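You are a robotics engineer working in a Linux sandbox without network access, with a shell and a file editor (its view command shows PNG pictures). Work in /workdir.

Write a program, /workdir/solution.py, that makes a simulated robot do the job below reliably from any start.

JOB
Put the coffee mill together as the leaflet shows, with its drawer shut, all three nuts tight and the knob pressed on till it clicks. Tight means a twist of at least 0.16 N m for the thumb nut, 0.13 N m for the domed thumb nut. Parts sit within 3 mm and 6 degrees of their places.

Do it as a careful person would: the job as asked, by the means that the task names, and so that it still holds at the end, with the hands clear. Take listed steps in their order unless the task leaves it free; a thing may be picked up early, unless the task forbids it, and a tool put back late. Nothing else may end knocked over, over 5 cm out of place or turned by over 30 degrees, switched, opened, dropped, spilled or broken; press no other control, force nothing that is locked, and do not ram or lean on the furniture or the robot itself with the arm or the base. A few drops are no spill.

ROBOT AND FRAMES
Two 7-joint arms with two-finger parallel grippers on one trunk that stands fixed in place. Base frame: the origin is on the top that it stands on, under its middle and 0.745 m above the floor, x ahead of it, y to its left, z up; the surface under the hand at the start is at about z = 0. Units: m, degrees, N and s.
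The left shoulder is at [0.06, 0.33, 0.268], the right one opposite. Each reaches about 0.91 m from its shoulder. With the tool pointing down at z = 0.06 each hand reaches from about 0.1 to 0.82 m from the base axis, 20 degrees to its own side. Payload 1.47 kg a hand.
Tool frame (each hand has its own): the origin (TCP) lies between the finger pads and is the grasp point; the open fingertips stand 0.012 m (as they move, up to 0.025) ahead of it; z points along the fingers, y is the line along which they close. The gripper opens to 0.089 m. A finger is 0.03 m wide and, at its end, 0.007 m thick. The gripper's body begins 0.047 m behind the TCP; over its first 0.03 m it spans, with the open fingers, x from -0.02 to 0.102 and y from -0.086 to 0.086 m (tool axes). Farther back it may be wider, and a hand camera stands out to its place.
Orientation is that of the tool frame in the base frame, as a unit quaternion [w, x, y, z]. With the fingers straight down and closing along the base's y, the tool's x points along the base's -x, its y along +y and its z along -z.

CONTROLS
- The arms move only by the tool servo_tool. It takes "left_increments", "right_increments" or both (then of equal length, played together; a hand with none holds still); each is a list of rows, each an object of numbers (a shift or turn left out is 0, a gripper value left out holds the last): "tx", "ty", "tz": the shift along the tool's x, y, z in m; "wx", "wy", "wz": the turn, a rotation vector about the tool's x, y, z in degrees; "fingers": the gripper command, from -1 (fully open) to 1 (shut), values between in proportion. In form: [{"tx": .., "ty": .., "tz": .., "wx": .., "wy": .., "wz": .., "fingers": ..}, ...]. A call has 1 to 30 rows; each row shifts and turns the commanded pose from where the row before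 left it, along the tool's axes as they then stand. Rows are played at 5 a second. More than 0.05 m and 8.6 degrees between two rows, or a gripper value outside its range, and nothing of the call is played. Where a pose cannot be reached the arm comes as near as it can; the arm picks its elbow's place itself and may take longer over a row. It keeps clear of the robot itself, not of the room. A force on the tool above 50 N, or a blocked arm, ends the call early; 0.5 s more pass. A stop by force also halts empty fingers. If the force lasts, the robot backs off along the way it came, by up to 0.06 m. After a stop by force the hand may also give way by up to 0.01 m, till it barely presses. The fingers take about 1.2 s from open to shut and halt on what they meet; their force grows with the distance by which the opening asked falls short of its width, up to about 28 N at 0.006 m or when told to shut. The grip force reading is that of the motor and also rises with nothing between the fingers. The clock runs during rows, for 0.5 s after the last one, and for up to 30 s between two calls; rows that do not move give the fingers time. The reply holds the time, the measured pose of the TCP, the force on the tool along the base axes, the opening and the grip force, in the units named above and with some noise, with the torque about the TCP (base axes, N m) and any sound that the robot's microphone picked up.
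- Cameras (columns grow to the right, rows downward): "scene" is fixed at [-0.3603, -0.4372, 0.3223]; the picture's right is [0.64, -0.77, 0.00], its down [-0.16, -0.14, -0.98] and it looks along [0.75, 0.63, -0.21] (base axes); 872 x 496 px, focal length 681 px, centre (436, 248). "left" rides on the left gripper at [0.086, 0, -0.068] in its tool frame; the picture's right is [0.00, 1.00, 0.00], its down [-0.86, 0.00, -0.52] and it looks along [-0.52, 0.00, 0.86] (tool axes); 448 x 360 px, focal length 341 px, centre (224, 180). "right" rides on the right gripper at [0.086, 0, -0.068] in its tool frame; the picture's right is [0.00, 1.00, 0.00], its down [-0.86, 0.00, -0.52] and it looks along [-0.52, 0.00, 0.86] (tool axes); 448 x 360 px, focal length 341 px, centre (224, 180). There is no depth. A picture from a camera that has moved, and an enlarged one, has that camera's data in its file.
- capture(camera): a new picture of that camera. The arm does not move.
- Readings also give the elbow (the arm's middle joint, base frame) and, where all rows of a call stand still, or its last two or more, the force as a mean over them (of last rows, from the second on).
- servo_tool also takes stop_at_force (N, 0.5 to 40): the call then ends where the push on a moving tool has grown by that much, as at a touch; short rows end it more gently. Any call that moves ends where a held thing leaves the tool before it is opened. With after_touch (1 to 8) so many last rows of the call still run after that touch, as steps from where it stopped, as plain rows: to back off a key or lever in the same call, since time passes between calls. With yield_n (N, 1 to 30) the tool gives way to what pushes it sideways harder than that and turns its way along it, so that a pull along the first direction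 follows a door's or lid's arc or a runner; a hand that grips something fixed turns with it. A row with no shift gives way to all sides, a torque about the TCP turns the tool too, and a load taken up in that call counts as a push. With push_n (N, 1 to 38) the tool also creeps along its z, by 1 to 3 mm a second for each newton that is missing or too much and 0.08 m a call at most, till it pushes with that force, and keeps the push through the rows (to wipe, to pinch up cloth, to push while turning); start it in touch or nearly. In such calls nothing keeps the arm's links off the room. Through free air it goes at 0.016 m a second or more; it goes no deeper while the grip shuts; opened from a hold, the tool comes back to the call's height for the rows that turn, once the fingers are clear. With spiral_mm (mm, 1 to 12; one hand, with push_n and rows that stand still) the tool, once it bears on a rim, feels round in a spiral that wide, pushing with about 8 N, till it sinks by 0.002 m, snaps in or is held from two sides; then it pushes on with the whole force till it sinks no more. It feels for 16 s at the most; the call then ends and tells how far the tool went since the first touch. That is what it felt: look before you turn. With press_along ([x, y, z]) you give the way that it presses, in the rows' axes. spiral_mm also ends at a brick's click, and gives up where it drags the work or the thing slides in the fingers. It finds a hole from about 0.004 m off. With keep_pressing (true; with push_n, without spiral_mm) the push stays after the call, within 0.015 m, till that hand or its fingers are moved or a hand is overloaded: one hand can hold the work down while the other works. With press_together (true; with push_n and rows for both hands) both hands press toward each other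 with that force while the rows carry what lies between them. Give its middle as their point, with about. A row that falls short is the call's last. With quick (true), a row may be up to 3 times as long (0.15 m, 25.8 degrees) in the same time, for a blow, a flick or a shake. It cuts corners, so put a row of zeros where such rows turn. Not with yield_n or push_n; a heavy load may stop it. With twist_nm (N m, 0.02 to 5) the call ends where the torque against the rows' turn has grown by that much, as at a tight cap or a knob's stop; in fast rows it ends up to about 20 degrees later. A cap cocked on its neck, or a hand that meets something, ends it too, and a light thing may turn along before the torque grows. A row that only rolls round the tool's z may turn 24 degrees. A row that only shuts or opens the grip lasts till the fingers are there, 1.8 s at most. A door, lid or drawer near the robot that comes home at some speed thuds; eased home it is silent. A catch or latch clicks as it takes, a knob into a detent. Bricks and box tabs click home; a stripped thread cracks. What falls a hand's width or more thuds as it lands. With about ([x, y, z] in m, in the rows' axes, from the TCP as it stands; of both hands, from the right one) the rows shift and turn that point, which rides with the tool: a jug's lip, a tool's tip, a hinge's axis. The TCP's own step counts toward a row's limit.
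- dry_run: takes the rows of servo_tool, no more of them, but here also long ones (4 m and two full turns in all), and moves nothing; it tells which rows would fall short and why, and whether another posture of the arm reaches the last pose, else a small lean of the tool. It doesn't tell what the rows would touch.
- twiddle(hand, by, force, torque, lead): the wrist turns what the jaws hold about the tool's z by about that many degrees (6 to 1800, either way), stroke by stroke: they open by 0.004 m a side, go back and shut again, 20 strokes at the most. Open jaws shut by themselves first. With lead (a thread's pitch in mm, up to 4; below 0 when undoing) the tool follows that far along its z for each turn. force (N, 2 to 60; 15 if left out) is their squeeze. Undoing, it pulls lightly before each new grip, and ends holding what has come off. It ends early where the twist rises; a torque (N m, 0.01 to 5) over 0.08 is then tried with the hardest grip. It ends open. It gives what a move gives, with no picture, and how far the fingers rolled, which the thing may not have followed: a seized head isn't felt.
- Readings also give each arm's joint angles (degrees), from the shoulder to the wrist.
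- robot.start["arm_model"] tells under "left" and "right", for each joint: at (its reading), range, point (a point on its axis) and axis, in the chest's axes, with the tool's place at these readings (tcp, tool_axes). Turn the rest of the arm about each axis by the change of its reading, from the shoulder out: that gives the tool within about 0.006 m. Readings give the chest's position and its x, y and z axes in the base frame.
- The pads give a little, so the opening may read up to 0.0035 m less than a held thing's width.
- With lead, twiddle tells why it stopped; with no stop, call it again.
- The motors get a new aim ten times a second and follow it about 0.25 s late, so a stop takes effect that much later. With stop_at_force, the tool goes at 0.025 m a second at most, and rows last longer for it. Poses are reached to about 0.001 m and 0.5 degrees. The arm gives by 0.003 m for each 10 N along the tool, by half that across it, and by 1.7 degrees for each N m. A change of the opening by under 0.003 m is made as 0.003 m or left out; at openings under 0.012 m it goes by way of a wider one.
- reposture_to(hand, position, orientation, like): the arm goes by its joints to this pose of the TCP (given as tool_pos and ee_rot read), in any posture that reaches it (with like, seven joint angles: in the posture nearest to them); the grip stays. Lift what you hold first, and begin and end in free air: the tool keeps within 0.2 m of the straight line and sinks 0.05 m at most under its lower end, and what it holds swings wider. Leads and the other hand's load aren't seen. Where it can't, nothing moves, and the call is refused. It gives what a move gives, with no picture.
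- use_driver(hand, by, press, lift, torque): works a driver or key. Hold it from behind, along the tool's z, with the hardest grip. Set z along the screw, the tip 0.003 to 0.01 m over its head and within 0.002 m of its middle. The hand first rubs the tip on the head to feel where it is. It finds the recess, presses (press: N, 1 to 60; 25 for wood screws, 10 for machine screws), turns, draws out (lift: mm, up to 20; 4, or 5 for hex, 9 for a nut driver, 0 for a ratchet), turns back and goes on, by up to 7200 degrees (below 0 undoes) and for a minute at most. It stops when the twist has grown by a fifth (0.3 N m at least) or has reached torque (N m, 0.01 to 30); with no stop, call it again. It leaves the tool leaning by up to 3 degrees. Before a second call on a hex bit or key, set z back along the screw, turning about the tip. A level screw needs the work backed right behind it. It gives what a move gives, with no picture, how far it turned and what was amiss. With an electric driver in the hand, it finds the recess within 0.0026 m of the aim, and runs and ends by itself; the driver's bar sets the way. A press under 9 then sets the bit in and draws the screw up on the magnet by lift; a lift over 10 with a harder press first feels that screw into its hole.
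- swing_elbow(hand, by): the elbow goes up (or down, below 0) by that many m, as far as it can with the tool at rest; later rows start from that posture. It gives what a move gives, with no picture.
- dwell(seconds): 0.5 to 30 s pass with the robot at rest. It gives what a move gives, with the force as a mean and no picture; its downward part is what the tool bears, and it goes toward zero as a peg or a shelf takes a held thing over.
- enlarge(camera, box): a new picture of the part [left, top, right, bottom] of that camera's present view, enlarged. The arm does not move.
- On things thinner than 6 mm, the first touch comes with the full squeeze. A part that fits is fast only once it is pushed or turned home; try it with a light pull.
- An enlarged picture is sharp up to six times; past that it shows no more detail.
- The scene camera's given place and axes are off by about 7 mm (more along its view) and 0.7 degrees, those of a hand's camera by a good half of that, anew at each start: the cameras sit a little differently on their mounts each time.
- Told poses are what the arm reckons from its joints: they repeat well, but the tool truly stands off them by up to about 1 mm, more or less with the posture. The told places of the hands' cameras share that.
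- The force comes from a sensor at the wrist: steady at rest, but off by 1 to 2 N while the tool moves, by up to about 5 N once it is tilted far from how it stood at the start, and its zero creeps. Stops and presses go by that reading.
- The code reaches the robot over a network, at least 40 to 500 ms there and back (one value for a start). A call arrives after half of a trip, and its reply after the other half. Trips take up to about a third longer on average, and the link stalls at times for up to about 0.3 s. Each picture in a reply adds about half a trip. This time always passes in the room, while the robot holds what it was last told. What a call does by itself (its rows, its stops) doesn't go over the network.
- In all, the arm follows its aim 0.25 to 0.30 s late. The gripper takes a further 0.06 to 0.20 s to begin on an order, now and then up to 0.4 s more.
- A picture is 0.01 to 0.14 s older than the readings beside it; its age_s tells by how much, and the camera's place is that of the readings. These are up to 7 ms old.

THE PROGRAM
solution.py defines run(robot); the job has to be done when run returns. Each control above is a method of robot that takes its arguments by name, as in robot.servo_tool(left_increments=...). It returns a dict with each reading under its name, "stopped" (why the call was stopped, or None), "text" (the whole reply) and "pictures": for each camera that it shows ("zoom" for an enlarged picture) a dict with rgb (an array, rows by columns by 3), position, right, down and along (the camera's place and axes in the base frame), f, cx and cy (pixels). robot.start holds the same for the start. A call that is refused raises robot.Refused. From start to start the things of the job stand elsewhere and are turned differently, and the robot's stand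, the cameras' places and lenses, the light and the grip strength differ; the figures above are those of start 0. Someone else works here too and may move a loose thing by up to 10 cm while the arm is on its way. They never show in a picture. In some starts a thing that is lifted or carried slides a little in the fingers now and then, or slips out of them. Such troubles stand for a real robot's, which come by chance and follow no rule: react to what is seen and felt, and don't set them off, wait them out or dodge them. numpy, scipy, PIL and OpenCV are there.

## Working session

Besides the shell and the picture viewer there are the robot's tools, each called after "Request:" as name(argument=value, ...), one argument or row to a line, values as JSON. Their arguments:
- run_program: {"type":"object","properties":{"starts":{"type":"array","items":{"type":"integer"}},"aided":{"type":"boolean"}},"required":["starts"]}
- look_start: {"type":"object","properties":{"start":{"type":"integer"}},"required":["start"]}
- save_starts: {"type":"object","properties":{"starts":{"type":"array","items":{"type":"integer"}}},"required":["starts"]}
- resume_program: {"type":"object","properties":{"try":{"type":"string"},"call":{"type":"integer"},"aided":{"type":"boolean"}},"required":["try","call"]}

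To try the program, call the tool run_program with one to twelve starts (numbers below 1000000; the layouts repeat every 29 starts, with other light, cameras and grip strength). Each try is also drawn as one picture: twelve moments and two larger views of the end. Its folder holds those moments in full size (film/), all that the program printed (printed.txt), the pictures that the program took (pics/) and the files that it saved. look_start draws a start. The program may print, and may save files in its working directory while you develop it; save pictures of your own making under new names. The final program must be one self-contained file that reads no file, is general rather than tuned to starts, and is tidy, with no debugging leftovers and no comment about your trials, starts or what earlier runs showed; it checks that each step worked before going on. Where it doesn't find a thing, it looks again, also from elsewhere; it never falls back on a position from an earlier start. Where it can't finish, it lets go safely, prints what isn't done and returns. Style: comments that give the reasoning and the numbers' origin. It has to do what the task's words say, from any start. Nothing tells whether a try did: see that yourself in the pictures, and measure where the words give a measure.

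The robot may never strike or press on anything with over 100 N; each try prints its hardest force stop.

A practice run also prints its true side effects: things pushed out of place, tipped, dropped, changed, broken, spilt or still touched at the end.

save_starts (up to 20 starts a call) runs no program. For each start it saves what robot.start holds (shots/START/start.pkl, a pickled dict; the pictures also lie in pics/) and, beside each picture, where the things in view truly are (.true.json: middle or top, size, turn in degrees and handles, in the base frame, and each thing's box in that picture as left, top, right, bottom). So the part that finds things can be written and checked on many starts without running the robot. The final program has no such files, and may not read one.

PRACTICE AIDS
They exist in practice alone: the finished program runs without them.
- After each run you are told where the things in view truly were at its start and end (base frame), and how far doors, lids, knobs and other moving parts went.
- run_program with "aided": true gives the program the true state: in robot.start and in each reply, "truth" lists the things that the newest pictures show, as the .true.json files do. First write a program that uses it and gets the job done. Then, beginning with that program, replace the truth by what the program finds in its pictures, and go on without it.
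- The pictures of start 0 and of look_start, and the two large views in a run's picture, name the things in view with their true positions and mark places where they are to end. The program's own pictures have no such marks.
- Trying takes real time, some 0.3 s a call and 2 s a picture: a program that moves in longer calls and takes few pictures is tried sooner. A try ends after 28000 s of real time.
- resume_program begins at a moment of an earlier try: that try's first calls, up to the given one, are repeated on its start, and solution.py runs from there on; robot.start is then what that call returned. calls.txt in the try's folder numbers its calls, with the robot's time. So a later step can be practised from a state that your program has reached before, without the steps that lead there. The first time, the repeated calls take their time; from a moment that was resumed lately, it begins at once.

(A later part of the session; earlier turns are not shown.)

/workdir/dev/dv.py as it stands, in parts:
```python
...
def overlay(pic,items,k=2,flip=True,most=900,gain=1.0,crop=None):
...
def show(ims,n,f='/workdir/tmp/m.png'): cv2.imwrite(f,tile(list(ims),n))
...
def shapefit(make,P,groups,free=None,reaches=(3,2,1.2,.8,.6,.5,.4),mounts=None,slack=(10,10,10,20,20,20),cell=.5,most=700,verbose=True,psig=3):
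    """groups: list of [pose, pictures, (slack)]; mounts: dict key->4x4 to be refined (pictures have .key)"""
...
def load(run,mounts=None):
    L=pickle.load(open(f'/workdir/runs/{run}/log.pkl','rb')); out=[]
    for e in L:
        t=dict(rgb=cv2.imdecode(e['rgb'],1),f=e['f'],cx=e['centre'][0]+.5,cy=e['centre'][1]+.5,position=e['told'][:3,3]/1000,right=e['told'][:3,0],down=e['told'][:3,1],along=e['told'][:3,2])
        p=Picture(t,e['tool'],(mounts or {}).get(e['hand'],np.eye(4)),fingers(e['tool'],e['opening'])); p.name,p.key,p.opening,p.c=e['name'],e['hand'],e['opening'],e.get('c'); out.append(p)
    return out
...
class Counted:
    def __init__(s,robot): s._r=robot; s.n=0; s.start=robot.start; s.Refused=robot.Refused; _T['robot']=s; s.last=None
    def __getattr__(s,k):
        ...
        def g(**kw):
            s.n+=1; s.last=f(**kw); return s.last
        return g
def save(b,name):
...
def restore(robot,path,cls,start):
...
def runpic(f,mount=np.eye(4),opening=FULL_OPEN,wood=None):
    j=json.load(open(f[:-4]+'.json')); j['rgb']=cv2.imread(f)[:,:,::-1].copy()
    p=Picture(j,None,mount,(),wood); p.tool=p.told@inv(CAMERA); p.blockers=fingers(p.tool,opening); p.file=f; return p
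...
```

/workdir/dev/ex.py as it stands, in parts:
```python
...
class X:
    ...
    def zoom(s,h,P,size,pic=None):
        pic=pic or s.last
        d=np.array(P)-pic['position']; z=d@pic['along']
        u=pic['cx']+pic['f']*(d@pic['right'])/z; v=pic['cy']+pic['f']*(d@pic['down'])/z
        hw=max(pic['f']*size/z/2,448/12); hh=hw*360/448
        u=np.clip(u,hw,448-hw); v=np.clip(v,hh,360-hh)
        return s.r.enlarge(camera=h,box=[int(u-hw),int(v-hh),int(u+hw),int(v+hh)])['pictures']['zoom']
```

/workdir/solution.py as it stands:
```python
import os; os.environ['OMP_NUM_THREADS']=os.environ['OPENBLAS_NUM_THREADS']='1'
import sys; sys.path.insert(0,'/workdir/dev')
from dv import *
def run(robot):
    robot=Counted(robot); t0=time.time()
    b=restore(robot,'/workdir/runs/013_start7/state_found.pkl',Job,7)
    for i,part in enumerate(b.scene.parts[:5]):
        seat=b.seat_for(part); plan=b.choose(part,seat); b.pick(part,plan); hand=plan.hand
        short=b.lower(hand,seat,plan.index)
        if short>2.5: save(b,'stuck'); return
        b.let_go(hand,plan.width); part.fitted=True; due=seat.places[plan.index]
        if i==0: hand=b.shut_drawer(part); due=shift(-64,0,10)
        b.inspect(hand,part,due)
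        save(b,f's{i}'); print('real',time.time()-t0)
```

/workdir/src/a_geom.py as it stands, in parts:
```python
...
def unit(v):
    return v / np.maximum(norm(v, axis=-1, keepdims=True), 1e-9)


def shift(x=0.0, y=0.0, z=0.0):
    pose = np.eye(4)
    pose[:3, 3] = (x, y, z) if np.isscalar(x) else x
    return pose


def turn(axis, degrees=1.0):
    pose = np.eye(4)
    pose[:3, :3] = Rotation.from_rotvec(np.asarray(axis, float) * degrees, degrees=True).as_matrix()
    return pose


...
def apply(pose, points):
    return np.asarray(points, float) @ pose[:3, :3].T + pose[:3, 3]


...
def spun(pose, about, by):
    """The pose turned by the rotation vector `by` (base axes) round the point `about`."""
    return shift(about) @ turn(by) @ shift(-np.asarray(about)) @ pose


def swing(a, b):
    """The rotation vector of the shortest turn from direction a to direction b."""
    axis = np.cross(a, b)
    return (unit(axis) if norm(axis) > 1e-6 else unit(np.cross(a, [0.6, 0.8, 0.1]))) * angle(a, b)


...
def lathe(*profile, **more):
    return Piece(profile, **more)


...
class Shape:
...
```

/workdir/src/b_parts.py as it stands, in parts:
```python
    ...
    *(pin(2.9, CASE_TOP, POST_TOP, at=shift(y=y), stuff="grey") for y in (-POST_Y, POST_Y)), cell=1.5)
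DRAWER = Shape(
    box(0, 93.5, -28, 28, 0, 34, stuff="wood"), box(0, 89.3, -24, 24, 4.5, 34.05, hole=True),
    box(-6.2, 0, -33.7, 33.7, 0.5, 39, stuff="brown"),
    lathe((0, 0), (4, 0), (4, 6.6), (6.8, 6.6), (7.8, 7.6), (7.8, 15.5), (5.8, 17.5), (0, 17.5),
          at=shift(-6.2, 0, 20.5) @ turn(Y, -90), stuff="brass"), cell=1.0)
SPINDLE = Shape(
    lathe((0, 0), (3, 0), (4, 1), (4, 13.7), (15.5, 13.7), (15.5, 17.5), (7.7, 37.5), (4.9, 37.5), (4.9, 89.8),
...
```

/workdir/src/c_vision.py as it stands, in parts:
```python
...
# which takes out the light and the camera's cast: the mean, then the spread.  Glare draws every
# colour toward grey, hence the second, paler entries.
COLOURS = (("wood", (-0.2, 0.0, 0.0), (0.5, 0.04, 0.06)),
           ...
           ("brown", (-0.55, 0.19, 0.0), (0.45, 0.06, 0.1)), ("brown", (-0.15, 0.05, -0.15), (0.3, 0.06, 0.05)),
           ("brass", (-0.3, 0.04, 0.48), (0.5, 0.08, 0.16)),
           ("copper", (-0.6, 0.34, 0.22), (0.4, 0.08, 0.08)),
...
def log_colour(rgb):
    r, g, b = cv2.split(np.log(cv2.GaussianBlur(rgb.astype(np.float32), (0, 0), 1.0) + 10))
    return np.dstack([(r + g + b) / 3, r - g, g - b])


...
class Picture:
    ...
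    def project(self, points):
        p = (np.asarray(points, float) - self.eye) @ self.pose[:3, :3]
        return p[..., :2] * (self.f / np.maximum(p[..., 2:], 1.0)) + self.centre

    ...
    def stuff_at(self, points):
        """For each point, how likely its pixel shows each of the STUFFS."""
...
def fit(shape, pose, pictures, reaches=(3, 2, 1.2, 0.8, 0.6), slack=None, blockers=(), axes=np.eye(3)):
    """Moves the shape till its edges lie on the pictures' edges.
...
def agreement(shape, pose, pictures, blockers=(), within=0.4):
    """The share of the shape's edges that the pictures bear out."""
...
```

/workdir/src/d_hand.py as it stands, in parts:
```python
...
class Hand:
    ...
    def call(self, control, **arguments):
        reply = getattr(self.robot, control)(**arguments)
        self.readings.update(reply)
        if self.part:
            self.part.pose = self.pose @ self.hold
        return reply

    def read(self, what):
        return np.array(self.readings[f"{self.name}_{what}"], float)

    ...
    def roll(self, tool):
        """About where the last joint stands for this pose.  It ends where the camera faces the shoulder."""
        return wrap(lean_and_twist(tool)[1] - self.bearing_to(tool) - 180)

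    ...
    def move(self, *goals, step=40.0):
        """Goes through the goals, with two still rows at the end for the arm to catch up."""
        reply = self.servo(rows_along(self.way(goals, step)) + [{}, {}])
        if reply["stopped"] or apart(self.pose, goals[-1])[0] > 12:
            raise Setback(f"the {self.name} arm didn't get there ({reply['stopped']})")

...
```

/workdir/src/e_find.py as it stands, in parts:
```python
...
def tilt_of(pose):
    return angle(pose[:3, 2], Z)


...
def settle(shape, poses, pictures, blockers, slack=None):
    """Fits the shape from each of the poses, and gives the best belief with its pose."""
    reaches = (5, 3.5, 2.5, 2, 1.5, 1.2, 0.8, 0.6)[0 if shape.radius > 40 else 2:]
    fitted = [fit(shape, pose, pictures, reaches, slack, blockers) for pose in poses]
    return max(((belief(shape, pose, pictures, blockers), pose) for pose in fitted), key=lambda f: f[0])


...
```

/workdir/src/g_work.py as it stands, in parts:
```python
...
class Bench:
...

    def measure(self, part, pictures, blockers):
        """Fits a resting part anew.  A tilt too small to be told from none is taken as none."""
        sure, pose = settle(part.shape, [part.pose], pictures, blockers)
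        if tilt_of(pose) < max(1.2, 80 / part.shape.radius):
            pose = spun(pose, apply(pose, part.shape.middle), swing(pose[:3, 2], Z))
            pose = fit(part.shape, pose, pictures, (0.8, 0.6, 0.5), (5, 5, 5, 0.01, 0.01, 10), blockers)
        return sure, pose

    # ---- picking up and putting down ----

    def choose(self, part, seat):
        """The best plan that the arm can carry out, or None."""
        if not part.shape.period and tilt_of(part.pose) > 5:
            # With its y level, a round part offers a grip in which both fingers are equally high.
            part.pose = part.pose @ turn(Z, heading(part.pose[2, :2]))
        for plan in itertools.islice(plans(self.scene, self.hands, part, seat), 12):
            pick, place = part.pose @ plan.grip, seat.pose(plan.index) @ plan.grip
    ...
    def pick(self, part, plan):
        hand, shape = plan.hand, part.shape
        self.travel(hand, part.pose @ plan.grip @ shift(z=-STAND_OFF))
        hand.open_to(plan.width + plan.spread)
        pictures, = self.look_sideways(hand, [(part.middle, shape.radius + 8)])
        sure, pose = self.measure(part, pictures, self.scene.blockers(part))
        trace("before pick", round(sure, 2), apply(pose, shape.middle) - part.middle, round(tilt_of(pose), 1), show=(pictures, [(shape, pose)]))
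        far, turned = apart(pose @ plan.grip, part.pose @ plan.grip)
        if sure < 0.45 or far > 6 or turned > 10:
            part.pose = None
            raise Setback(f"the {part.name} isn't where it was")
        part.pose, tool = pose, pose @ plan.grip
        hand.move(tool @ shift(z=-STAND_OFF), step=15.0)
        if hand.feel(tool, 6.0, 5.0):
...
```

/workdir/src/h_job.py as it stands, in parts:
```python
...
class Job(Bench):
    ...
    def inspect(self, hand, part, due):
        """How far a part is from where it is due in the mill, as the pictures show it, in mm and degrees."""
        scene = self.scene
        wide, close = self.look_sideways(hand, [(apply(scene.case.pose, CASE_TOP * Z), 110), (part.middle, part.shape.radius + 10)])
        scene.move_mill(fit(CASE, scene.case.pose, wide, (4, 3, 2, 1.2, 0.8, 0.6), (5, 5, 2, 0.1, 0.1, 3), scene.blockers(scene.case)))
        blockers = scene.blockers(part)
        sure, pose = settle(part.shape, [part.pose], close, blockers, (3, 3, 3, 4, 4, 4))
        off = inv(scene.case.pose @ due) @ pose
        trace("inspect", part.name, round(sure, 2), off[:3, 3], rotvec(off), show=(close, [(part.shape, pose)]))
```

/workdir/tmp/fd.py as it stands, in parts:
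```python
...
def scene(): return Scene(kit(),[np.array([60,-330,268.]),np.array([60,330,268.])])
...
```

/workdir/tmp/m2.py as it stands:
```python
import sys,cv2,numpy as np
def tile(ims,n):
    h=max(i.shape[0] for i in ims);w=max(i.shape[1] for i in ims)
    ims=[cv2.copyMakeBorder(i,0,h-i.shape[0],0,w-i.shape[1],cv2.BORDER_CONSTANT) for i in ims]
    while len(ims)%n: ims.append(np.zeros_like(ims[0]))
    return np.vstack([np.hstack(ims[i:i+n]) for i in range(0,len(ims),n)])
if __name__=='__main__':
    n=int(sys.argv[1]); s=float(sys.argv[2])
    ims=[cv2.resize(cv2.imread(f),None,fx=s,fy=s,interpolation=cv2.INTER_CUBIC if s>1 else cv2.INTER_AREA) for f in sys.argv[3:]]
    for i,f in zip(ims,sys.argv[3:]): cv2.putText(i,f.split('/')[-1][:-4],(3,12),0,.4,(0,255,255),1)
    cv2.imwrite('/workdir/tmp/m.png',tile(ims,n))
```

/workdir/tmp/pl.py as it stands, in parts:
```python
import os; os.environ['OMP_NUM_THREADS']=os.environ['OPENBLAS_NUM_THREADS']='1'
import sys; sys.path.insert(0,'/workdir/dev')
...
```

View /workdir/runs/014_start7/v1.jpg

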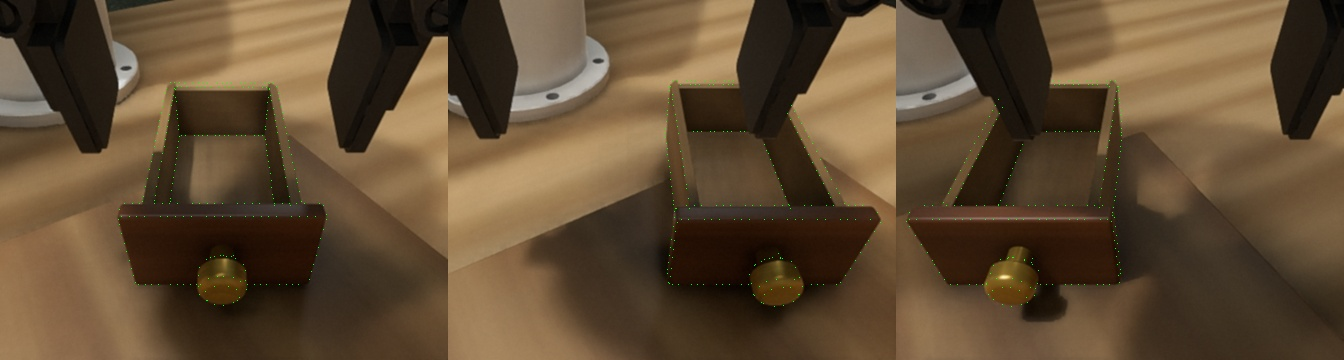

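```bash
cd /workdir; ls runs/014_start7/pics | tail -8; cat > tmp/t4.py <<'E'
import sys; sys.path.insert(0,'/workdir/dev')
from dv import *
st=pickle.load(open('runs/013_start7/state_found.pkl','rb')); m=st['hands'][1]['mount']
P=[runpic(f,m,70) for f in sorted(glob.glob('runs/014_start7/pics/*zoom.png'))[-3:]]
far=[runpic(f,m) for f in sorted(glob.glob('runs/013_start7/pics/*zoom.png'))[-2:]]
def make(p): return [box(0,p['L'],-p['w'],p['w'],0,p['h']),box(0,p['Li'],-p['wi'],p['wi'],p['fl'],p['h']+.05,hole=True),box(-p['t'],0,-p['pw'],p['pw'],p['p0'],p['p1']),
  lathe((0,0),(p['r0'],0),(p['r0'],p['k0']),(p['r']-1,p['k0']),(p['r'],p['k0']+1),(p['r'],p['k1']-1.5),(p['r']-1.5,p['k1']),(0,p['k1']),at=shift(-p['t'],0,p['kz'])@turn(Y,-90))]
p=dict(L=93.5,w=28,h=34,Li=89.3,wi=24,fl=4.5,t=6.2,pw=33.7,p0=.5,p1=39,r0=4,k0=6.6,r=7.8,k1=17.5,kz=20.5)
pose=fit(DRAWER,st['parts'][0][0],P); print(pose[:3,3],[agreement(DRAWER,pose,P,(),w) for w in (.4,.6,.8)])
g=[[pose,P+far,(5,5,5,.1,.1,5)]]
p,S=shapefit(make,p,g,reaches=(3,2,1.5,1.2,.8,.6),cell=1.0); print([agreement(S,g[0][0],P,(),w) for w in (.4,.6,.8)])
show([overlay(q,[(S,g[0][0])],2,gain=1.6) for q in P[1:]],2)
E
python3 tmp/t4.py
```

```text
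226_zoom.json
226_zoom.png
228_zoom.json
228_zoom.png
230_zoom.json
230_zoom.png
[278.75 345.29  10.38] [0.7215667156274083, 0.7730921202832158, 0.8094685253518372]
{'L': 88.99, 'w': 27.96, 'h': 33.72, 'Li': 89.12, 'wi': 23.97, 'fl': 3.95, 't': 6.28, 'pw': 33.77, 'p0': -0.0, 'p1': 38.12, 'r0': 4.12, 'k0': 8.8, 'r': 8.06, 'k1': 17.63, 'kz': 21.24}
median resid 0.125 clear 0.91
 pose [278.51 345.44  10.79] [  0.17  -0.2  149.1 ]
[0.8084648943151233, 0.845810590120971, 0.8687957623331607]
```

View /workdir/tmp/m.png

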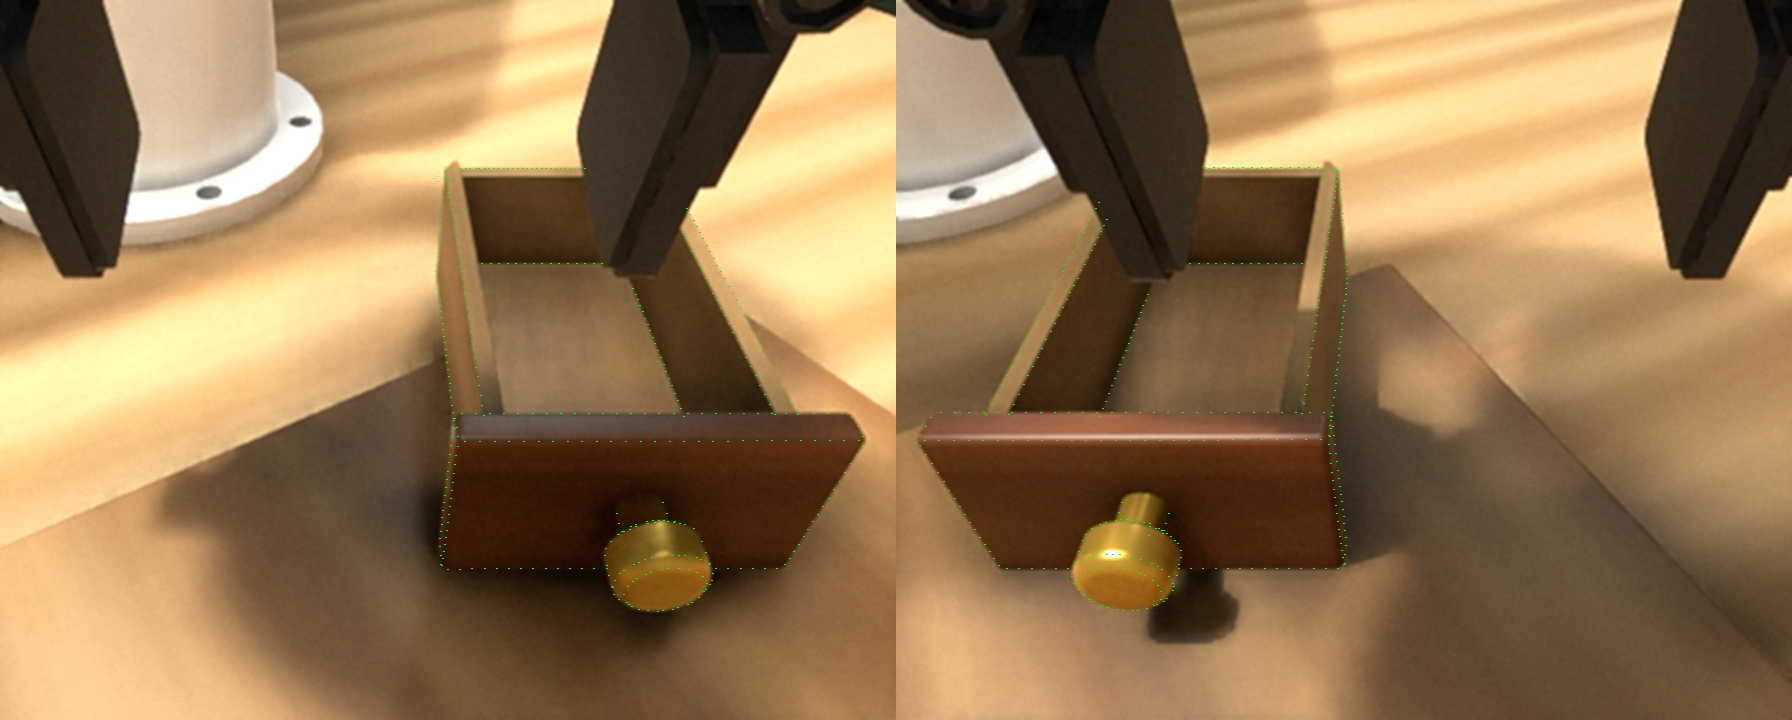

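```bash
cd /workdir; cat > tmp/t4.py <<'E'
import sys; sys.path.insert(0,'/workdir/dev')
from dv import *
st=pickle.load(open('runs/013_start7/state_found.pkl','rb')); m=st['hands'][1]['mount']; w=st['hands'][1]['wood']
P=[runpic(f,m,70,w) for f in sorted(glob.glob('runs/014_start7/pics/*zoom.png'))[-3:]]
far=[runpic(f,m,wood=w) for f in sorted(glob.glob('runs/013_start7/pics/*zoom.png'))[-2:]]
pose=fit(DRAWER,st['parts'][0][0],P)
for p in P+far:
    c=log_colour(p.rgb)-w; q=apply(pose,[[-6.2,y,z] for y in(-25,-15,15,25) for z in (10,30)]); u,v=p.project(q).astype(int).T
    print(np.median(c[v,u],0),p.stuff_at(q).mean(0),STUFFS)
def make(p): return [box(0,p['L'],-p['w'],p['w'],0,p['h']),box(0,p['Li'],-p['wi'],p['wi'],p['fl'],p['h']+.05,hole=True),box(0,p['L']+.05,-p['wi'],p['wi'],p['hb'],p['h']+.05,hole=True),box(-p['t'],0,-p['pw'],p['pw'],p['p0'],p['p1']),
  lathe((0,0),(p['r0'],0),(p['r0'],p['k0']),(p['r']-1,p['k0']),(p['r'],p['k0']+1),(p['r'],p['k1']-1.5),(p['r']-1.5,p['k1']),(0,p['k1']),at=shift(-p['t'],0,p['kz'])@turn(Y,-90))]
p=dict(L=93.5,w=28,h=34,Li=89.3,wi=24,fl=4,t=6.2,pw=33.7,p0=0,p1=38.3,r0=4,k0=8.8,r=8,k1=17.5,kz=21,hb=31)
g=[[pose,P+far,(5,5,5,.1,.1,5)]]
p,S=shapefit(make,p,g,reaches=(2,1.5,1.2,.8,.6,.5),cell=1.0); print([agreement(S,g[0][0],P,(),w) for w in (.4,.6,.8)])
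E
python3 tmp/t4.py
```

```text
[-1.55  0.38  0.35] [0.   0.   0.   0.   0.91 0.   0.  ] ['wood', 'grey', 'brown', 'brass', 'copper', 'red', 'ebony']
[-1.56  0.38  0.33] [0.   0.   0.   0.03 0.84 0.   0.  ] ['wood', 'grey', 'brown', 'brass', 'copper', 'red', 'ebony']
[-1.3   0.32  0.32] [0.   0.   0.   0.12 0.86 0.   0.  ] ['wood', 'grey', 'brown', 'brass', 'copper', 'red', 'ebony']
[-1.03  0.21  0.15] [0.   0.   0.55 0.03 0.4  0.   0.01] ['wood', 'grey', 'brown', 'brass', 'copper', 'red', 'ebony']
[-1.58  0.35  0.35] [0.   0.   0.   0.   0.93 0.   0.  ] ['wood', 'grey', 'brown', 'brass', 'copper', 'red', 'ebony']
{'L': 88.96, 'w': 27.96, 'h': 33.67, 'Li': 89.13, 'wi': 23.99, 'fl': 3.91, 't': 6.33, 'pw': 33.75, 'p0': -0.02, 'p1': 38.05, 'r0': 4.12, 'k0': 8.81, 'r': 8.1, 'k1': 17.59, 'kz': 21.2, 'hb': 33.69}
median resid 0.112 clear 0.91
 pose [278.48 345.46  10.82] [  0.15  -0.19 149.11]
[0.828001152068241, 0.862260094417035, 0.8826763812553835]
```

```bash
cd /workdir; python3 - <<'E'
s=open('src/b_parts.py').read()
old=s[s.index('DRAWER = Shape('):s.index('SPINDLE = Shape(')]
new='''DRAWER = Shape(
    box(0, 93.3, -28, 28, 0, 33.8, stuff="wood"), box(0, 89.1, -24, 24, 4, 33.85, hole=True),
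    box(0, 93.35, -24, 24, 30.7, 33.85, hole=True), box(-6.3, 0, -33.8, 33.8, 0, 38.1, stuff="brown"),
    lathe((0, 0), (4, 0), (4, 8.8), (7, 8.8), (8, 9.8), (8, 16), (6.5, 17.5), (0, 17.5),
          at=shift(-6.3, 0, 21) @ turn(Y, -90), stuff="brass"), cell=1.0)
'''
s=s.replace(old,new); open('src/b_parts.py','w').write(s)
s=open('src/c_vision.py').read()
s=s.replace('''           ("brass", (-0.3''','''           ("brown", (-1.45, 0.33, 0.3), (0.3, 0.08, 0.1)),
           ("brass", (-0.3''').replace("hence the second, paler entries.","hence the paler entries; shade deepens the case's brown.")
open('src/c_vision.py','w').write(s)
s=open('src/g_work.py').read()
old=s[s.index('    def measure(self'):s.index('    # ---- picking up')]
new='''    def measure(self, part, pictures, slack=None):
        """Fits a resting part anew.  A tilt too small to be told from none is taken as none."""
        shape, blockers = part.shape, self.scene.blockers(part)
        pose = fit(shape, part.pose, pictures, (4, 3, 2, 1.5, 1.2, 0.8, 0.6), slack, blockers)
        if tilt_of(pose) < max(1.2, 80 / shape.radius):
            pose = spun(pose, apply(pose, shape.middle), swing(pose[:3, 2], Z))
            pose = fit(shape, pose, pictures, (0.8, 0.6, 0.5), (5, 5, 5, 0.01, 0.01, 10), blockers)
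        return agreement(shape, pose, pictures, blockers), pose

'''
s=s.replace(old,new).replace("self.measure(part, pictures, self.scene.blockers(part))","self.measure(part, pictures)")
open('src/g_work.py','w').write(s)
s=open('src/h_job.py').read()
s=s.replace("""        blockers = scene.blockers(part)
        sure, pose = settle(part.shape, [part.pose], close, blockers, (3, 3, 3, 4, 4, 4))
""","""        sure, pose = self.measure(part, close, (3, 3, 3, 4, 4, 4))
""")
open('src/h_job.py','w').write(s)
E
```

```text
(no output)
```

Request:
resume_program(
  try="013_start7",
  call=187,
  aided=true,
)

```text
start 7: the program crashed; ended at 294 s after 28 calls; force stops 0; side effects: mill drawer is still touched; picture: runs/015_start7/film.png
truly, at the start (base frame, m): mill case middle [0.34, 0.09, 0.071], turned -90.0 degrees; grounds drawer middle [0.248, 0.364, 0.03], turned 59.0 degrees; burr spindle middle [0.493, 0.181, 0.056], turned 179.0 degrees; burr ring middle [0.366, 0.261, 0.024], turned -124.0 degrees; copper hopper middle [0.425, 0.365, 0.031], turned -90.0 degrees; bridge bar middle [0.38, -0.13, 0.022], turned -90.0 degrees; half lid middle [0.451, -0.068, 0.024], turned -90.0 degrees; half lid middle [0.533, -0.121, 0.014], turned 39.0 degrees; notched wheel middle [0.308, -0.045, 0.016], turned -90.0 degrees; mill crank middle [0.335, -0.127, 0.022], turned 78.0 degrees; thumb nut middle [0.399, -0.015, 0.017], turned -62.0 degrees; thumb nut middle [0.201, -0.135, 0.007], turned -46.0 degrees; crank knob middle [0.248, -0.275, 0.014], turned -143.0 degrees; domed thumb nut middle [0.498, -0.201, 0.01], turned 137.0 degrees; crank board middle [0.35, -0.13, 0.009], turned -90.0 degrees; mill leaflet middle [0.633, 0.223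, 0.133], turned -90.0 degrees
truly, at the end (base frame, m): mill case middle [0.34, 0.09, 0.071], turned -90.0 degrees; grounds drawer middle [0.247, 0.363, 0.049], turned 59.0 degrees; burr spindle middle [0.493, 0.181, 0.056], turned 179.0 degrees; burr ring middle [0.366, 0.261, 0.024], turned -124.0 degrees; copper hopper middle [0.425, 0.365, 0.031], turned -90.0 degrees; bridge bar middle [0.38, -0.13, 0.022], turned -90.0 degrees; half lid middle [0.533, -0.121, 0.014], turned 39.0 degrees; notched wheel middle [0.308, -0.045, 0.016], turned -90.0 degrees; mill crank middle [0.335, -0.127, 0.022], turned 78.0 degrees; thumb nut middle [0.201, -0.135, 0.007], turned -46.0 degrees; crank knob middle [0.248, -0.275, 0.014], turned -143.0 degrees; hopper board middle [0.35, 0.31, 0.013], turned -90.0 degrees; red-checked towel middle [0.47, 0.536, 0.026], its own corners [[0.455, 0.516, 0.001], [0.572, 0.499, 0.007], [0.446, 0.493, 0.049], [0.338, 0.504, 0.009]], 16% lying open; yellow t-shirt middle [0.443, -0.378, 0.032], its own corners (two of the hem, then the upper outer ends) [[0.364, -0.383, 0.001], [0.436, -0.375, 0.001], [0.492, -0.477, 0.001], [0.388, -0.302, 0.001]], the middle of its top edge [0.527, -0.401, 0.005], 20% lying open; mill leaflet middle [0.633, 0.223, 0.133], turned -90.0 degrees
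#2 plan drawer left 0.6 tilts 15 15 rolls -29 -119 grip [23.1  0.  35.8] 14 
#12 before pick 0.66 [ 0.3 -0.8  1.3] 0.0 [v1]
#20 gripped 55.9 56 [-0.4 -0.3  0.4] 
#21 in hand 0.63 [-0.4  0.2  0. ] [ 0.2  0.3 -0.1] [v2]
#22 lifted 55.9 [-0.4 -0.1 -0.5] 
Traceback (most recent call last):
  File "solution.py", line 9, in run
    short=b.lower(hand,seat,plan.index)
  File "/workdir/src/g_work.py", line 261, in lower
    self.travel(hand, tool(seat.way[0]))
    ~~~~~~~~~~~^^^^^^^^^^^^^^^^^^^^^^^^^
  File "/workdir/src/g_work.py", line 53, in travel
    raise Setback(f"the {hand.name} hand has no free way")
dv.Setback: the left hand has no free way
```

```bash
cd /workdir; tail -12 runs/015_start7/calls.txt | cut -c1-700
```

```text
204 285.8 s servo_tool
205 287.2 s servo_tool
206 289.3 s servo_tool
207 290.2 s servo_tool
208 290.5 s enlarge
209 292.4 s servo_tool
210 292.9 s dry_run
211 293.1 s dry_run
212 293.4 s dry_run
213 293.7 s dry_run
214 294.0 s dry_run
215 294.3 s dry_run
```

```bash
cd /workdir; python3 - <<'E'
s=open('dev/dv.py').read()
s=s.replace("""            s.n+=1; s.last=f(**kw); return s.last
""","""            s.n+=1; a={x:(f'{len(y)} rows' if x.endswith('increments') else y) for x,y in kw.items()}
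            try: s.last=r=f(**kw)
            except s.Refused as e:
                open('log.txt','a').write(f'#{s.n} {k} {a} REFUSED {e}\\n'); raise
            t=r.get('text',''); t=t[:t.find('truth')] if 'truth' in t else t
            open('log.txt','a').write(f'#{s.n} {k} {a} stopped={r.get("stopped")} | '+t.replace('\\n',' | ')+'\\n'); return r
""").replace("def __init__(s,robot): s._r=robot; s.n=0;","def __init__(s,robot,n=0): s._r=robot; s.n=n;")
open('dev/dv.py','w').write(s)
E
sed -i 's/Counted(robot)/Counted(robot,187)/' solution.py
```

```text
(no output)
```

Request:
resume_program(
  try="013_start7",
  call=187,
)

```text
start 7: the program crashed; ended at 294 s after 28 calls; force stops 0; side effects: mill drawer is still touched; picture: runs/016_start7/film.png
truly, at the start (base frame, m): mill case middle [0.34, 0.09, 0.071], turned -90.0 degrees; grounds drawer middle [0.248, 0.364, 0.03], turned 59.0 degrees; burr spindle middle [0.493, 0.181, 0.056], turned 179.0 degrees; burr ring middle [0.366, 0.261, 0.024], turned -124.0 degrees; copper hopper middle [0.425, 0.365, 0.031], turned -90.0 degrees; bridge bar middle [0.38, -0.13, 0.022], turned -90.0 degrees; half lid middle [0.451, -0.068, 0.024], turned -90.0 degrees; half lid middle [0.533, -0.121, 0.014], turned 39.0 degrees; notched wheel middle [0.308, -0.045, 0.016], turned -90.0 degrees; mill crank middle [0.335, -0.127, 0.022], turned 78.0 degrees; thumb nut middle [0.399, -0.015, 0.017], turned -62.0 degrees; thumb nut middle [0.201, -0.135, 0.007], turned -46.0 degrees; crank knob middle [0.248, -0.275, 0.014], turned -143.0 degrees; domed thumb nut middle [0.498, -0.201, 0.01], turned 137.0 degrees; crank board middle [0.35, -0.13, 0.009], turned -90.0 degrees; mill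 leaflet middle [0.633, 0.223, 0.133], turned -90.0 degrees
truly, at the end (base frame, m): mill case middle [0.34, 0.09, 0.071], turned -90.0 degrees; grounds drawer middle [0.248, 0.364, 0.049], turned 59.0 degrees; burr spindle middle [0.493, 0.181, 0.056], turned 179.0 degrees; burr ring middle [0.366, 0.261, 0.024], turned -124.0 degrees; copper hopper middle [0.425, 0.365, 0.031], turned -90.0 degrees; bridge bar middle [0.38, -0.13, 0.022], turned -90.0 degrees; half lid middle [0.533, -0.121, 0.014], turned 39.0 degrees; notched wheel middle [0.308, -0.045, 0.016], turned -90.0 degrees; mill crank middle [0.335, -0.127, 0.022], turned 78.0 degrees; thumb nut middle [0.201, -0.135, 0.007], turned -46.0 degrees; crank knob middle [0.248, -0.275, 0.014], turned -143.0 degrees; hopper board middle [0.35, 0.31, 0.013], turned -90.0 degrees; red-checked towel middle [0.47, 0.536, 0.026], its own corners [[0.455, 0.516, 0.001], [0.572, 0.499, 0.007], [0.446, 0.493, 0.049], [0.338, 0.504, 0.009]], 16% lying open; yellow t-shirt middle [0.443, -0.378, 0.032], its own corners (two of the hem, then the upper outer ends) [[0.364, -0.383, 0.001], [0.436, -0.375, 0.001], [0.492, -0.477, 0.001], [0.388, -0.302, 0.001]], the middle of its top edge [0.527, -0.401, 0.005], 20% lying open; mill leaflet middle [0.633, 0.223, 0.133], turned -90.0 degrees
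#189 plan drawer left 0.6 tilts 15 15 rolls -29 -119 grip [23.1  0.  35.8] 14 
#199 before pick 0.67 [ 0.3 -0.9  1.3] 0.0 [v1]
#207 gripped 55.9 56 [-0.3 -0.4  0.3] 
#208 in hand 0.63 [-0.2  0.3  0.1] [ 0.2  0.3 -0.1] [v2]
#209 lifted 55.9 [-0.5 -0.2 -0.5] 
Traceback (most recent call last):
  File "solution.py", line 9, in run
    short=b.lower(hand,seat,plan.index)
  File "/workdir/src/g_work.py", line 261, in lower
    self.travel(hand, tool(seat.way[0]))
    ~~~~~~~~~~~^^^^^^^^^^^^^^^^^^^^^^^^^
  File "/workdir/src/g_work.py", line 53, in travel
    raise Setback(f"the {hand.name} hand has no free way")
dv.Setback: the left hand has no free way
```

```bash
cd /workdir; tail -9 runs/016_start7/log.txt | cut -c1-900
```

```text
#207 servo_tool {'left_increments': '1 rows'} stopped=None | t: 290.1 | left_tool_pos: [0.2586, 0.3575, 0.047] | left_ee_rot: [-0.036, 0.956, -0.263, -0.125] | left_wrist_force: [-0.3, -0.4, 0.3] | left_mean force: [-0.33, -0.29, 0.47] | left_wrist_torque: [0.02, -0.03, -0.01] | left_gripper_width: 0.0559 | left_gripper_force: 24.6 | left_joint angles: [119.5, 54.0, -103.9, 167.8, 51.5, 61.9, -68.9] | left_elbow: [-0.0092, 0.1049, 0.4511] | right_tool_pos: [0.3204, -0.4509, 0.3294] | right_ee_rot: [0.001, 0.572, 0.82, 0.003] | right_wrist_force: [-0.1, 0.5, 0.1] | right_mean force: [-0.05, 0.5, 0.05] | right_wrist_torque: [-0.07, 0.0, 0.0] | right_gripper_width: 0.0888 | right_gripper_force: 0.0 | right_joint angles: [68.1, -76.8, -40.7, 127.4, -45.1, 116.3, -77.4] | right_elbow: [-0.0109, -0.5992, 0.3741] | left joints allow a turn about the tool's z of: [150.0, -60.0] | chest position:
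#208 enlarge {'camera': 'left', 'box': [0, 0, 448, 360]} stopped=None | 1.00 times; it has an f, cx and cy of its own
#209 servo_tool {'left_increments': '5 rows'} stopped=None | t: 292.3 | left_tool_pos: [0.2583, 0.3574, 0.0667] | left_ee_rot: [-0.036, 0.956, -0.263, -0.125] | left_wrist_force: [-0.5, -0.2, -0.5] | left_mean force: [-0.56, -0.24, -0.3] | left_wrist_torque: [0.01, -0.05, -0.02] | left_gripper_width: 0.0559 | left_gripper_force: 24.4 | left_joint angles: [121.9, 57.2, -109.5, 167.3, 47.8, 66.6, -68.5] | left_elbow: [-0.0229, 0.103, 0.442] | right_tool_pos: [0.3204, -0.4509, 0.3294] | right_ee_rot: [0.001, 0.572, 0.82, 0.003] | right_wrist_force: [0.0, 0.5, -0.1] | right_mean force: [-0.03, 0.48, 0.05] | right_wrist_torque: [-0.08, 0.0, 0.01] | right_gripper_width: 0.0888 | right_gripper_force: 0.1 | right_joint angles: [68.1, -76.8, -40.7, 127.4, -45.1, 116.3, -77.4] | right_elbow: [-0.0109, -0.5992, 0.3741] | left joints allow a turn about the tool's z of: [140.0, -40.0] | chest positio
#210 dry_run {'left_increments': '5 rows'} stopped=None | left hand would fall short: row 5 (row 5: joint 1, 2 at its end (1 is at the shoulder); short by 0.038 m and 0.0 degrees; another posture of the arm reaches the last pose)
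#211 dry_run {'left_increments': '6 rows'} stopped=None | left hand would fall short: row 6 (row 6: joint 1, 2 at its end (1 is at the shoulder); short by 0.038 m and 0.0 degrees; another posture of the arm reaches the last pose)
#212 dry_run {'left_increments': '5 rows'} stopped=None | left hand would fall short: row 5 (row 5: joint 1, 2 at its end (1 is at the shoulder); short by 0.041 m and 0.0 degrees; another posture of the arm reaches the last pose)
#213 dry_run {'left_increments': '6 rows'} stopped=None | left hand would fall short: row 6 (row 6: joint 1, 2 at its end (1 is at the shoulder); short by 0.041 m and 0.0 degrees; another posture of the arm reaches the last pose)
#214 dry_run {'left_increments': '5 rows'} stopped=None | left hand would fall short: row 5 (row 5: joint 1, 2 at its end (1 is at the shoulder); short by 0.041 m and 0.0 degrees; another posture of the arm reaches the last pose)
#215 dry_run {'left_increments': '5 rows'} stopped=None | left hand would fall short: row 5 (row 5: joint 1, 2 at its end (1 is at the shoulder); short by 0.037 m and 0.0 degrees; another posture of the arm reaches the last pose)
```

```bash
cd /workdir; python3 - <<'E'
import pickle
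s=pickle.load(open('shots/7/start.pkl','rb'))
for h in('left','right'):
    for k,v in s['arm_model'][h].items(): print(h,k,v)
print([k for k in s])
E
grep -o "^#[0-9]* servo\|left_tool_pos[^|]*\|left_joint angles[^|]*\|left_elbow[^|]*" runs/016_start7/log.txt | paste - - - - | head -12
```

```text
left at [60.74, -25.86, -22.33, 117.26, -9.55, 86.93, -139.0]
left range [[-175.0, 175.0], [-116.0, 118.0], [-175.0, 175.0], [-3.0, 181.0], [-175.0, 175.0], [-95.0, 178.0], [-175.0, 175.0]]
left point [[0.06, 0.33, 0.0], [0.06, 0.33, 0.0], [-0.0025, 0.4415, 0.2637], [0.0363, 0.4131, 0.2849], [0.306, 0.1959, 0.3429], [0.306, 0.1959, 0.3429], [0.3634, 0.146, 0.2459]]
left axis [[0.0, 0.0, -1.0], [0.8724, 0.4888, 0.0], [0.2132, -0.3805, -0.8999], [0.6399, 0.7504, -0.1657], [-0.754, 0.6547, 0.0535], [0.6557, 0.755, 0.0], [0.0, 0.0, 1.0]]
left slides [False, False, False, False, False, False, False]
left tcp [0.3634, 0.146, 0.0961]
left tool_axes [[-1.0, -0.0006, 0.0], [-0.0006, 1.0, 0.0], [0.0, 0.0, -1.0]]
right at [59.11, -24.34, -21.04, 118.33, -8.56, 84.62, -139.41]
right range [[-175.0, 175.0], [-116.0, 118.0], [-175.0, 175.0], [-3.0, 181.0], [-175.0, 175.0], [-95.0, 178.0], [-175.0, 175.0]]
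right point [[0.06, -0.33, 0.0], [0.06, -0.33, 0.0], [-0.002, -0.4336, 0.267], [0.0371, -0.405, 0.2872], [0.309, -0.1871, 0.3314], [0.309, -0.1871, 0.3314], [0.3667, -0.1377, 0.2344]]
right axis [[0.0, 0.0, 1.0], [-0.8582, 0.5133, 0.0], [-0.2115, -0.3537, 0.9111], [-0.633, 0.7599, 0.148], [0.7559, 0.648, -0.0937], [-0.6508, 0.7592, -0.0002], [0.0001, -0.0002, -1.0]]
right slides [False, False, False, False, False, False, False]
right tcp [0.3667, -0.1377, 0.0846]
right tool_axes [[-1.0, -0.0003, -0.0001], [-0.0003, 1.0, -0.0002], [0.0001, -0.0002, -1.0]]
['stopped', 'text', 't', 'left_tool_pos', 'left_ee_rot', 'left_wrist_force', 'left_wrist_torque', 'left_gripper_width', 'left_gripper_force', 'left_joint angles', 'left_elbow', 'right_tool_pos', 'right_ee_rot', 'right_wrist_force', 'right_wrist_torque', 'right_gripper_width', 'right_gripper_force', 'right_joint angles', 'right_elbow', 'chest position', 'chest axes', 'pictures', 'arm_model']
#191 servo	left_tool_pos: [0.2689, 0.352, 0.0891] 	left_joint angles: [121.3, 59.0, -113.0, 163.9, 44.2, 71.3, -67.8] 	left_elbow: [-0.0241, 0.099, 0.4371] 
#192 servo	left_tool_pos: [0.269, 0.3519, 0.0891] 	left_joint angles: [121.3, 59.0, -113.0, 163.9, 44.2, 71.3, -67.8] 	left_elbow: [-0.0241, 0.099, 0.4371] 
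#194 servo	left_tool_pos: [0.2459, 0.308, 0.0989] 	left_joint angles: [134.2, 66.2, -116.4, 165.5, 45.2, 80.4, -60.0] 	left_elbow: [-0.0867, 0.112, 0.4081] 
#196 servo	left_tool_pos: [0.2967, 0.3933, 0.0988] 	left_joint angles: [108.4, 52.9, -111.8, 158.8, 40.0, 66.4, -73.3] 	left_elbow: [0.036, 0.1038, 0.46] 
#199 servo	left_tool_pos: [0.2682, 0.3514, 0.0888] 	left_joint angles: [121.7, 58.9, -113.2, 164.1, 44.1, 71.2, -67.6] 	left_elbow: [-0.0249, 0.1, 0.4368] 
#200 servo	left_tool_pos: [0.2693, 0.3519, 0.0899] 	left_joint angles: [121.4, 58.8, -113.2, 163.8, 43.9, 71.3, -67.7] 	left_elbow: [-0.024, 0.1003, 0.438] 
#201 servo	left_tool_pos: [0.2588, 0.3565, 0.0463] 	left_joint angles: [119.1, 53.7, -103.6, 167.5, 51.5, 62.0, -68.9] 	left_elbow: [-0.0068, 0.1049, 0.4511] 
#202 servo	left_tool_pos: [0.2583, 0.3575, 0.0463] 	left_joint angles: [119.1, 53.8, -103.7, 167.6, 51.4, 61.9, -69.0] 	left_elbow: [-0.0068, 0.1049, 0.4511] 
#203 servo	left_tool_pos: [0.2598, 0.357, 0.0473] 	left_joint angles: [118.9, 53.6, -104.2, 167.5, 51.4, 62.1, -69.4] 	left_elbow: [-0.006, 0.106, 0.452] 
#204 servo	left_tool_pos: [0.2583, 0.3574, 0.0464] 	left_joint angles: [119.1, 53.7, -103.7, 167.6, 51.4, 61.9, -69.0] 	left_elbow: [-0.0068, 0.1052, 0.4512] 
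#205 servo	left_tool_pos: [0.2582, 0.3574, 0.0464] 	left_joint angles: [119.1, 53.7, -103.7, 167.6, 51.4, 61.9, -69.0] 	left_elbow: [-0.0068, 0.1052, 0.4512] 
#206 servo	left_tool_pos: [0.2586, 0.3575, 0.047] 	left_joint angles: [119.5, 54.0, -103.9, 167.8, 51.5, 61.9, -68.9] 	left_elbow: [-0.0092, 0.1049, 0.4511] 
```

```bash
cd /workdir; cp solution.py tmp/drv1.py; cat > solution.py <<'E'
import os; os.environ['OMP_NUM_THREADS']=os.environ['OPENBLAS_NUM_THREADS']='1'
import sys; sys.path.insert(0,'/workdir/dev')
from dv import *
def run(robot):
    robot=Counted(robot,209); t0=time.time()
    b=restore(robot,'/workdir/runs/013_start7/state_found.pkl',Job,7); h=b.hands[1]
    def st(tag):
        w=apply(h.pose,h.WRIST)-h.shoulder; e=h.read('elbow')*1000-h.shoulder; side=unit(np.cross(Z,w)); up=np.cross(unit(w),side)
        print(tag,h.readings['t'],h.pose[:3,3].round(1),h.read('joint angles'),e.round(),'swivel',round(np.degrees(np.arctan2(e@side,e@up))),'roll',round(h.roll(h.pose)))
    st('0'); print(h.call('swing_elbow',hand='left',by=0.3)['text'][:200].replace('\n',' ')); st('swing')
    h.call('swing_elbow',hand='left',by=0.3); st('swing')
    h.move(shift(z=130)@h.pose); st('up')
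    g=shift(170,90,200)@turn(Y,15)@DOWN
    for i in range(2):
        h.move(g); st('over'); h.move(shift(z=-100)@g); st('down'); h.move(g); st('up')
        h.call('swing_elbow',hand='left',by=0.3); st('swing')
        h.move(shift(300,350,200)@turn(Z,150)@DOWN); st('back')
        h.move(shift(400,100,250)@turn(Z,90)@DOWN); st('mid')
        h.call('dwell',seconds=2); st('dwell')
        h.move(shift(400,100,250)@turn(Z,-45)@DOWN); st('twist')
        h.move(shift(400,100,250)@turn(Z,90)@DOWN); st('mid')
        h.move(h.parking); st('park')
E
```

```text
(no output)
```

Request:
resume_program(
  try="016_start7",
  call=209,
)

```text
start 7: the program ran to its end; ended at 374 s after 27 calls; force stops 0; side effects: mill drawer is still touched; picture: runs/017_start7/film.png
truly, at the start (base frame, m): mill case middle [0.34, 0.09, 0.071], turned -90.0 degrees; grounds drawer middle [0.248, 0.364, 0.03], turned 59.0 degrees; burr spindle middle [0.493, 0.181, 0.056], turned 179.0 degrees; burr ring middle [0.366, 0.261, 0.024], turned -124.0 degrees; copper hopper middle [0.425, 0.365, 0.031], turned -90.0 degrees; bridge bar middle [0.38, -0.13, 0.022], turned -90.0 degrees; half lid middle [0.451, -0.068, 0.024], turned -90.0 degrees; half lid middle [0.533, -0.121, 0.014], turned 39.0 degrees; notched wheel middle [0.308, -0.045, 0.016], turned -90.0 degrees; mill crank middle [0.335, -0.127, 0.022], turned 78.0 degrees; thumb nut middle [0.399, -0.015, 0.017], turned -62.0 degrees; thumb nut middle [0.201, -0.135, 0.007], turned -46.0 degrees; crank knob middle [0.248, -0.275, 0.014], turned -143.0 degrees; domed thumb nut middle [0.498, -0.201, 0.01], turned 137.0 degrees; crank board middle [0.35, -0.13, 0.009], turned -90.0 degrees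; mill leaflet middle [0.633, 0.223, 0.133], turned -90.0 degrees
truly, at the end (base frame, m): mill case middle [0.34, 0.09, 0.071], turned -90.0 degrees; grounds drawer middle [0.322, 0.457, 0.296], turned -20.0 degrees; burr spindle middle [0.493, 0.181, 0.056], turned 179.0 degrees; burr ring middle [0.366, 0.261, 0.024], turned -124.0 degrees; copper hopper middle [0.425, 0.365, 0.031], turned -90.0 degrees; bridge bar middle [0.38, -0.13, 0.022], turned -90.0 degrees; half lid middle [0.533, -0.121, 0.014], turned 39.0 degrees; notched wheel middle [0.308, -0.045, 0.016], turned -90.0 degrees; mill crank middle [0.335, -0.127, 0.022], turned 78.0 degrees; thumb nut middle [0.201, -0.135, 0.007], turned -46.0 degrees; crank knob middle [0.248, -0.275, 0.014], turned -143.0 degrees; domed thumb nut middle [0.498, -0.201, 0.01], turned 137.0 degrees; yellow t-shirt middle [0.443, -0.378, 0.032], its own corners (two of the hem, then the upper outer ends) [[0.364, -0.383, 0.001], [0.436, -0.375, 0.001], [0.492, -0.477, 0.001], [0.388, -0.302, 0.001]], the middle of its top edge [0.527, -0.401, 0.005], 20% lying open; red-checked towel middle [0.47, 0.536, 0.026], its own corners [[0.455, 0.516, 0.001], [0.572, 0.499, 0.007], [0.446, 0.493, 0.049], [0.338, 0.504, 0.009]], 16% lying open; hopper board middle [0.35, 0.31, 0.013], turned -90.0 degrees
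1.1  -50. ] [-152. -133.  219.] swivel -27 roll -29
over 302.3 [169.4  90.7 199.5] [ 171.2   56.2 -130.1  147.1   44.4   94.5 -164.3] [-216.  -74.  191.] swivel -48 roll -126
down 304.1 [170.2  90.4 100.3] [ 168.8   52.3 -113.8  156.2   56.8   78.9 -167.9] [-205.  -90.  196.] swivel -47 roll -126
up 305.8 [169.5  89.7 199.8] [ 171.2   56.2 -130.   147.    44.4   94.5 -164.2] [-216.  -74.  191.] swivel -48 roll -126
swing 306.9 [169.5  89.7 199.7] [ 174.2   53.6 -131.5  147.4   42.8   92.1 -162.1] [-210.  -61.  202.] swivel -44 roll -126
back 312.1 [300.1 349.6 201. ] [ 119.4   68.1 -136.7  156.4   39.6   85.7  -74.7] [ -95. -242.  145.] swivel -52 roll -35
mid 314.8 [400.3 100.2 250.2] [ 126.    49.6 -113.6  122.7   44.8   84.6  -93.1] [ -84. -198.  206.] swivel -53 roll -56
dwell 317.6 [400.2 100.5 250.1] [ 126.    49.6 -113.6  122.7   44.8   84.6  -93.1] [ -84. -198.  206.] swivel -53 roll -56
twist 325.5 [400.7 100.1 249.9] [ 104.8   85.6 -123.3  118.6   68.1  116.2  114.5] [ -32. -291.   51.] swivel -95 roll 169
mid 333.4 [401.1 100.4 250.2] [ 125.7   49.6 -113.4  122.4   44.7   84.8  -93.3] [ -83. -198.  206.] swivel -53 roll -56
park 336.6 [318.4 450.2 329.7] [ 124.7   41.6 -159.6  133.    13.5   86.8 -150.3] [ -75. -140.  252.] swivel -20 roll -135
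over 340.0 [169.5  89.6 200.3] [ 168.7   58.9 -129.   146.7   45.9   96.8 -165.8] [-221.  -86.  180.] swivel -51 roll -126
down 341.7 [170.4  90.  100.7] [ 166.7   55.6 -112.5  155.8   58.6   81.9 -169.9] [-213. -100.  182.] swivel -51 roll -126
up 343.5 [170.   90.8 200.1] [ 169.1   58.7 -129.2  147.    45.7   96.3 -165.8] [-221.  -84.  181.] swivel -51 roll -126
swing 344.6 [170.3  90.  199.8] [ 174.8   53.4 -132.   147.6   42.5   91.6 -161.7] [-210.  -58.  203.] swivel -44 roll -126
back 349.8 [298.6 350.1 200.2] [ 118.8   68.8 -136.5  156.6   40.    86.3  -75.1] [ -93. -245.  141.] swivel -53 roll -34
mid 352.6 [400.2  99.8 250.6] [ 125.4   50.4 -113.5  122.3   45.2   85.4  -93.5] [ -84. -201.  203.] swivel -54 roll -56
dwell 355.3 [400.1 100.  250.6] [ 125.4   50.4 -113.5  122.3   45.2   85.4  -93.5] [ -84. -201.  203.] swivel -54 roll -56
twist 363.2 [400.3 100.8 250.4] [ 104.6   86.2 -123.7  118.9   68.6  116.7  114.1] [ -31. -292.   49.] swivel -95 roll 169
mid 371.2 [400.4 100.  250.1] [ 125.1   50.7 -113.4  122.2   45.4   85.7  -93.4] [ -83. -203.  202.] swivel -54 roll -56
park 374.3 [319.7 451.3 328.7] [ 123.9   41.3 -159.1  132.8   13.9   86.8 -151. ] [ -72. -140.  253.] swivel -20 roll -135
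```

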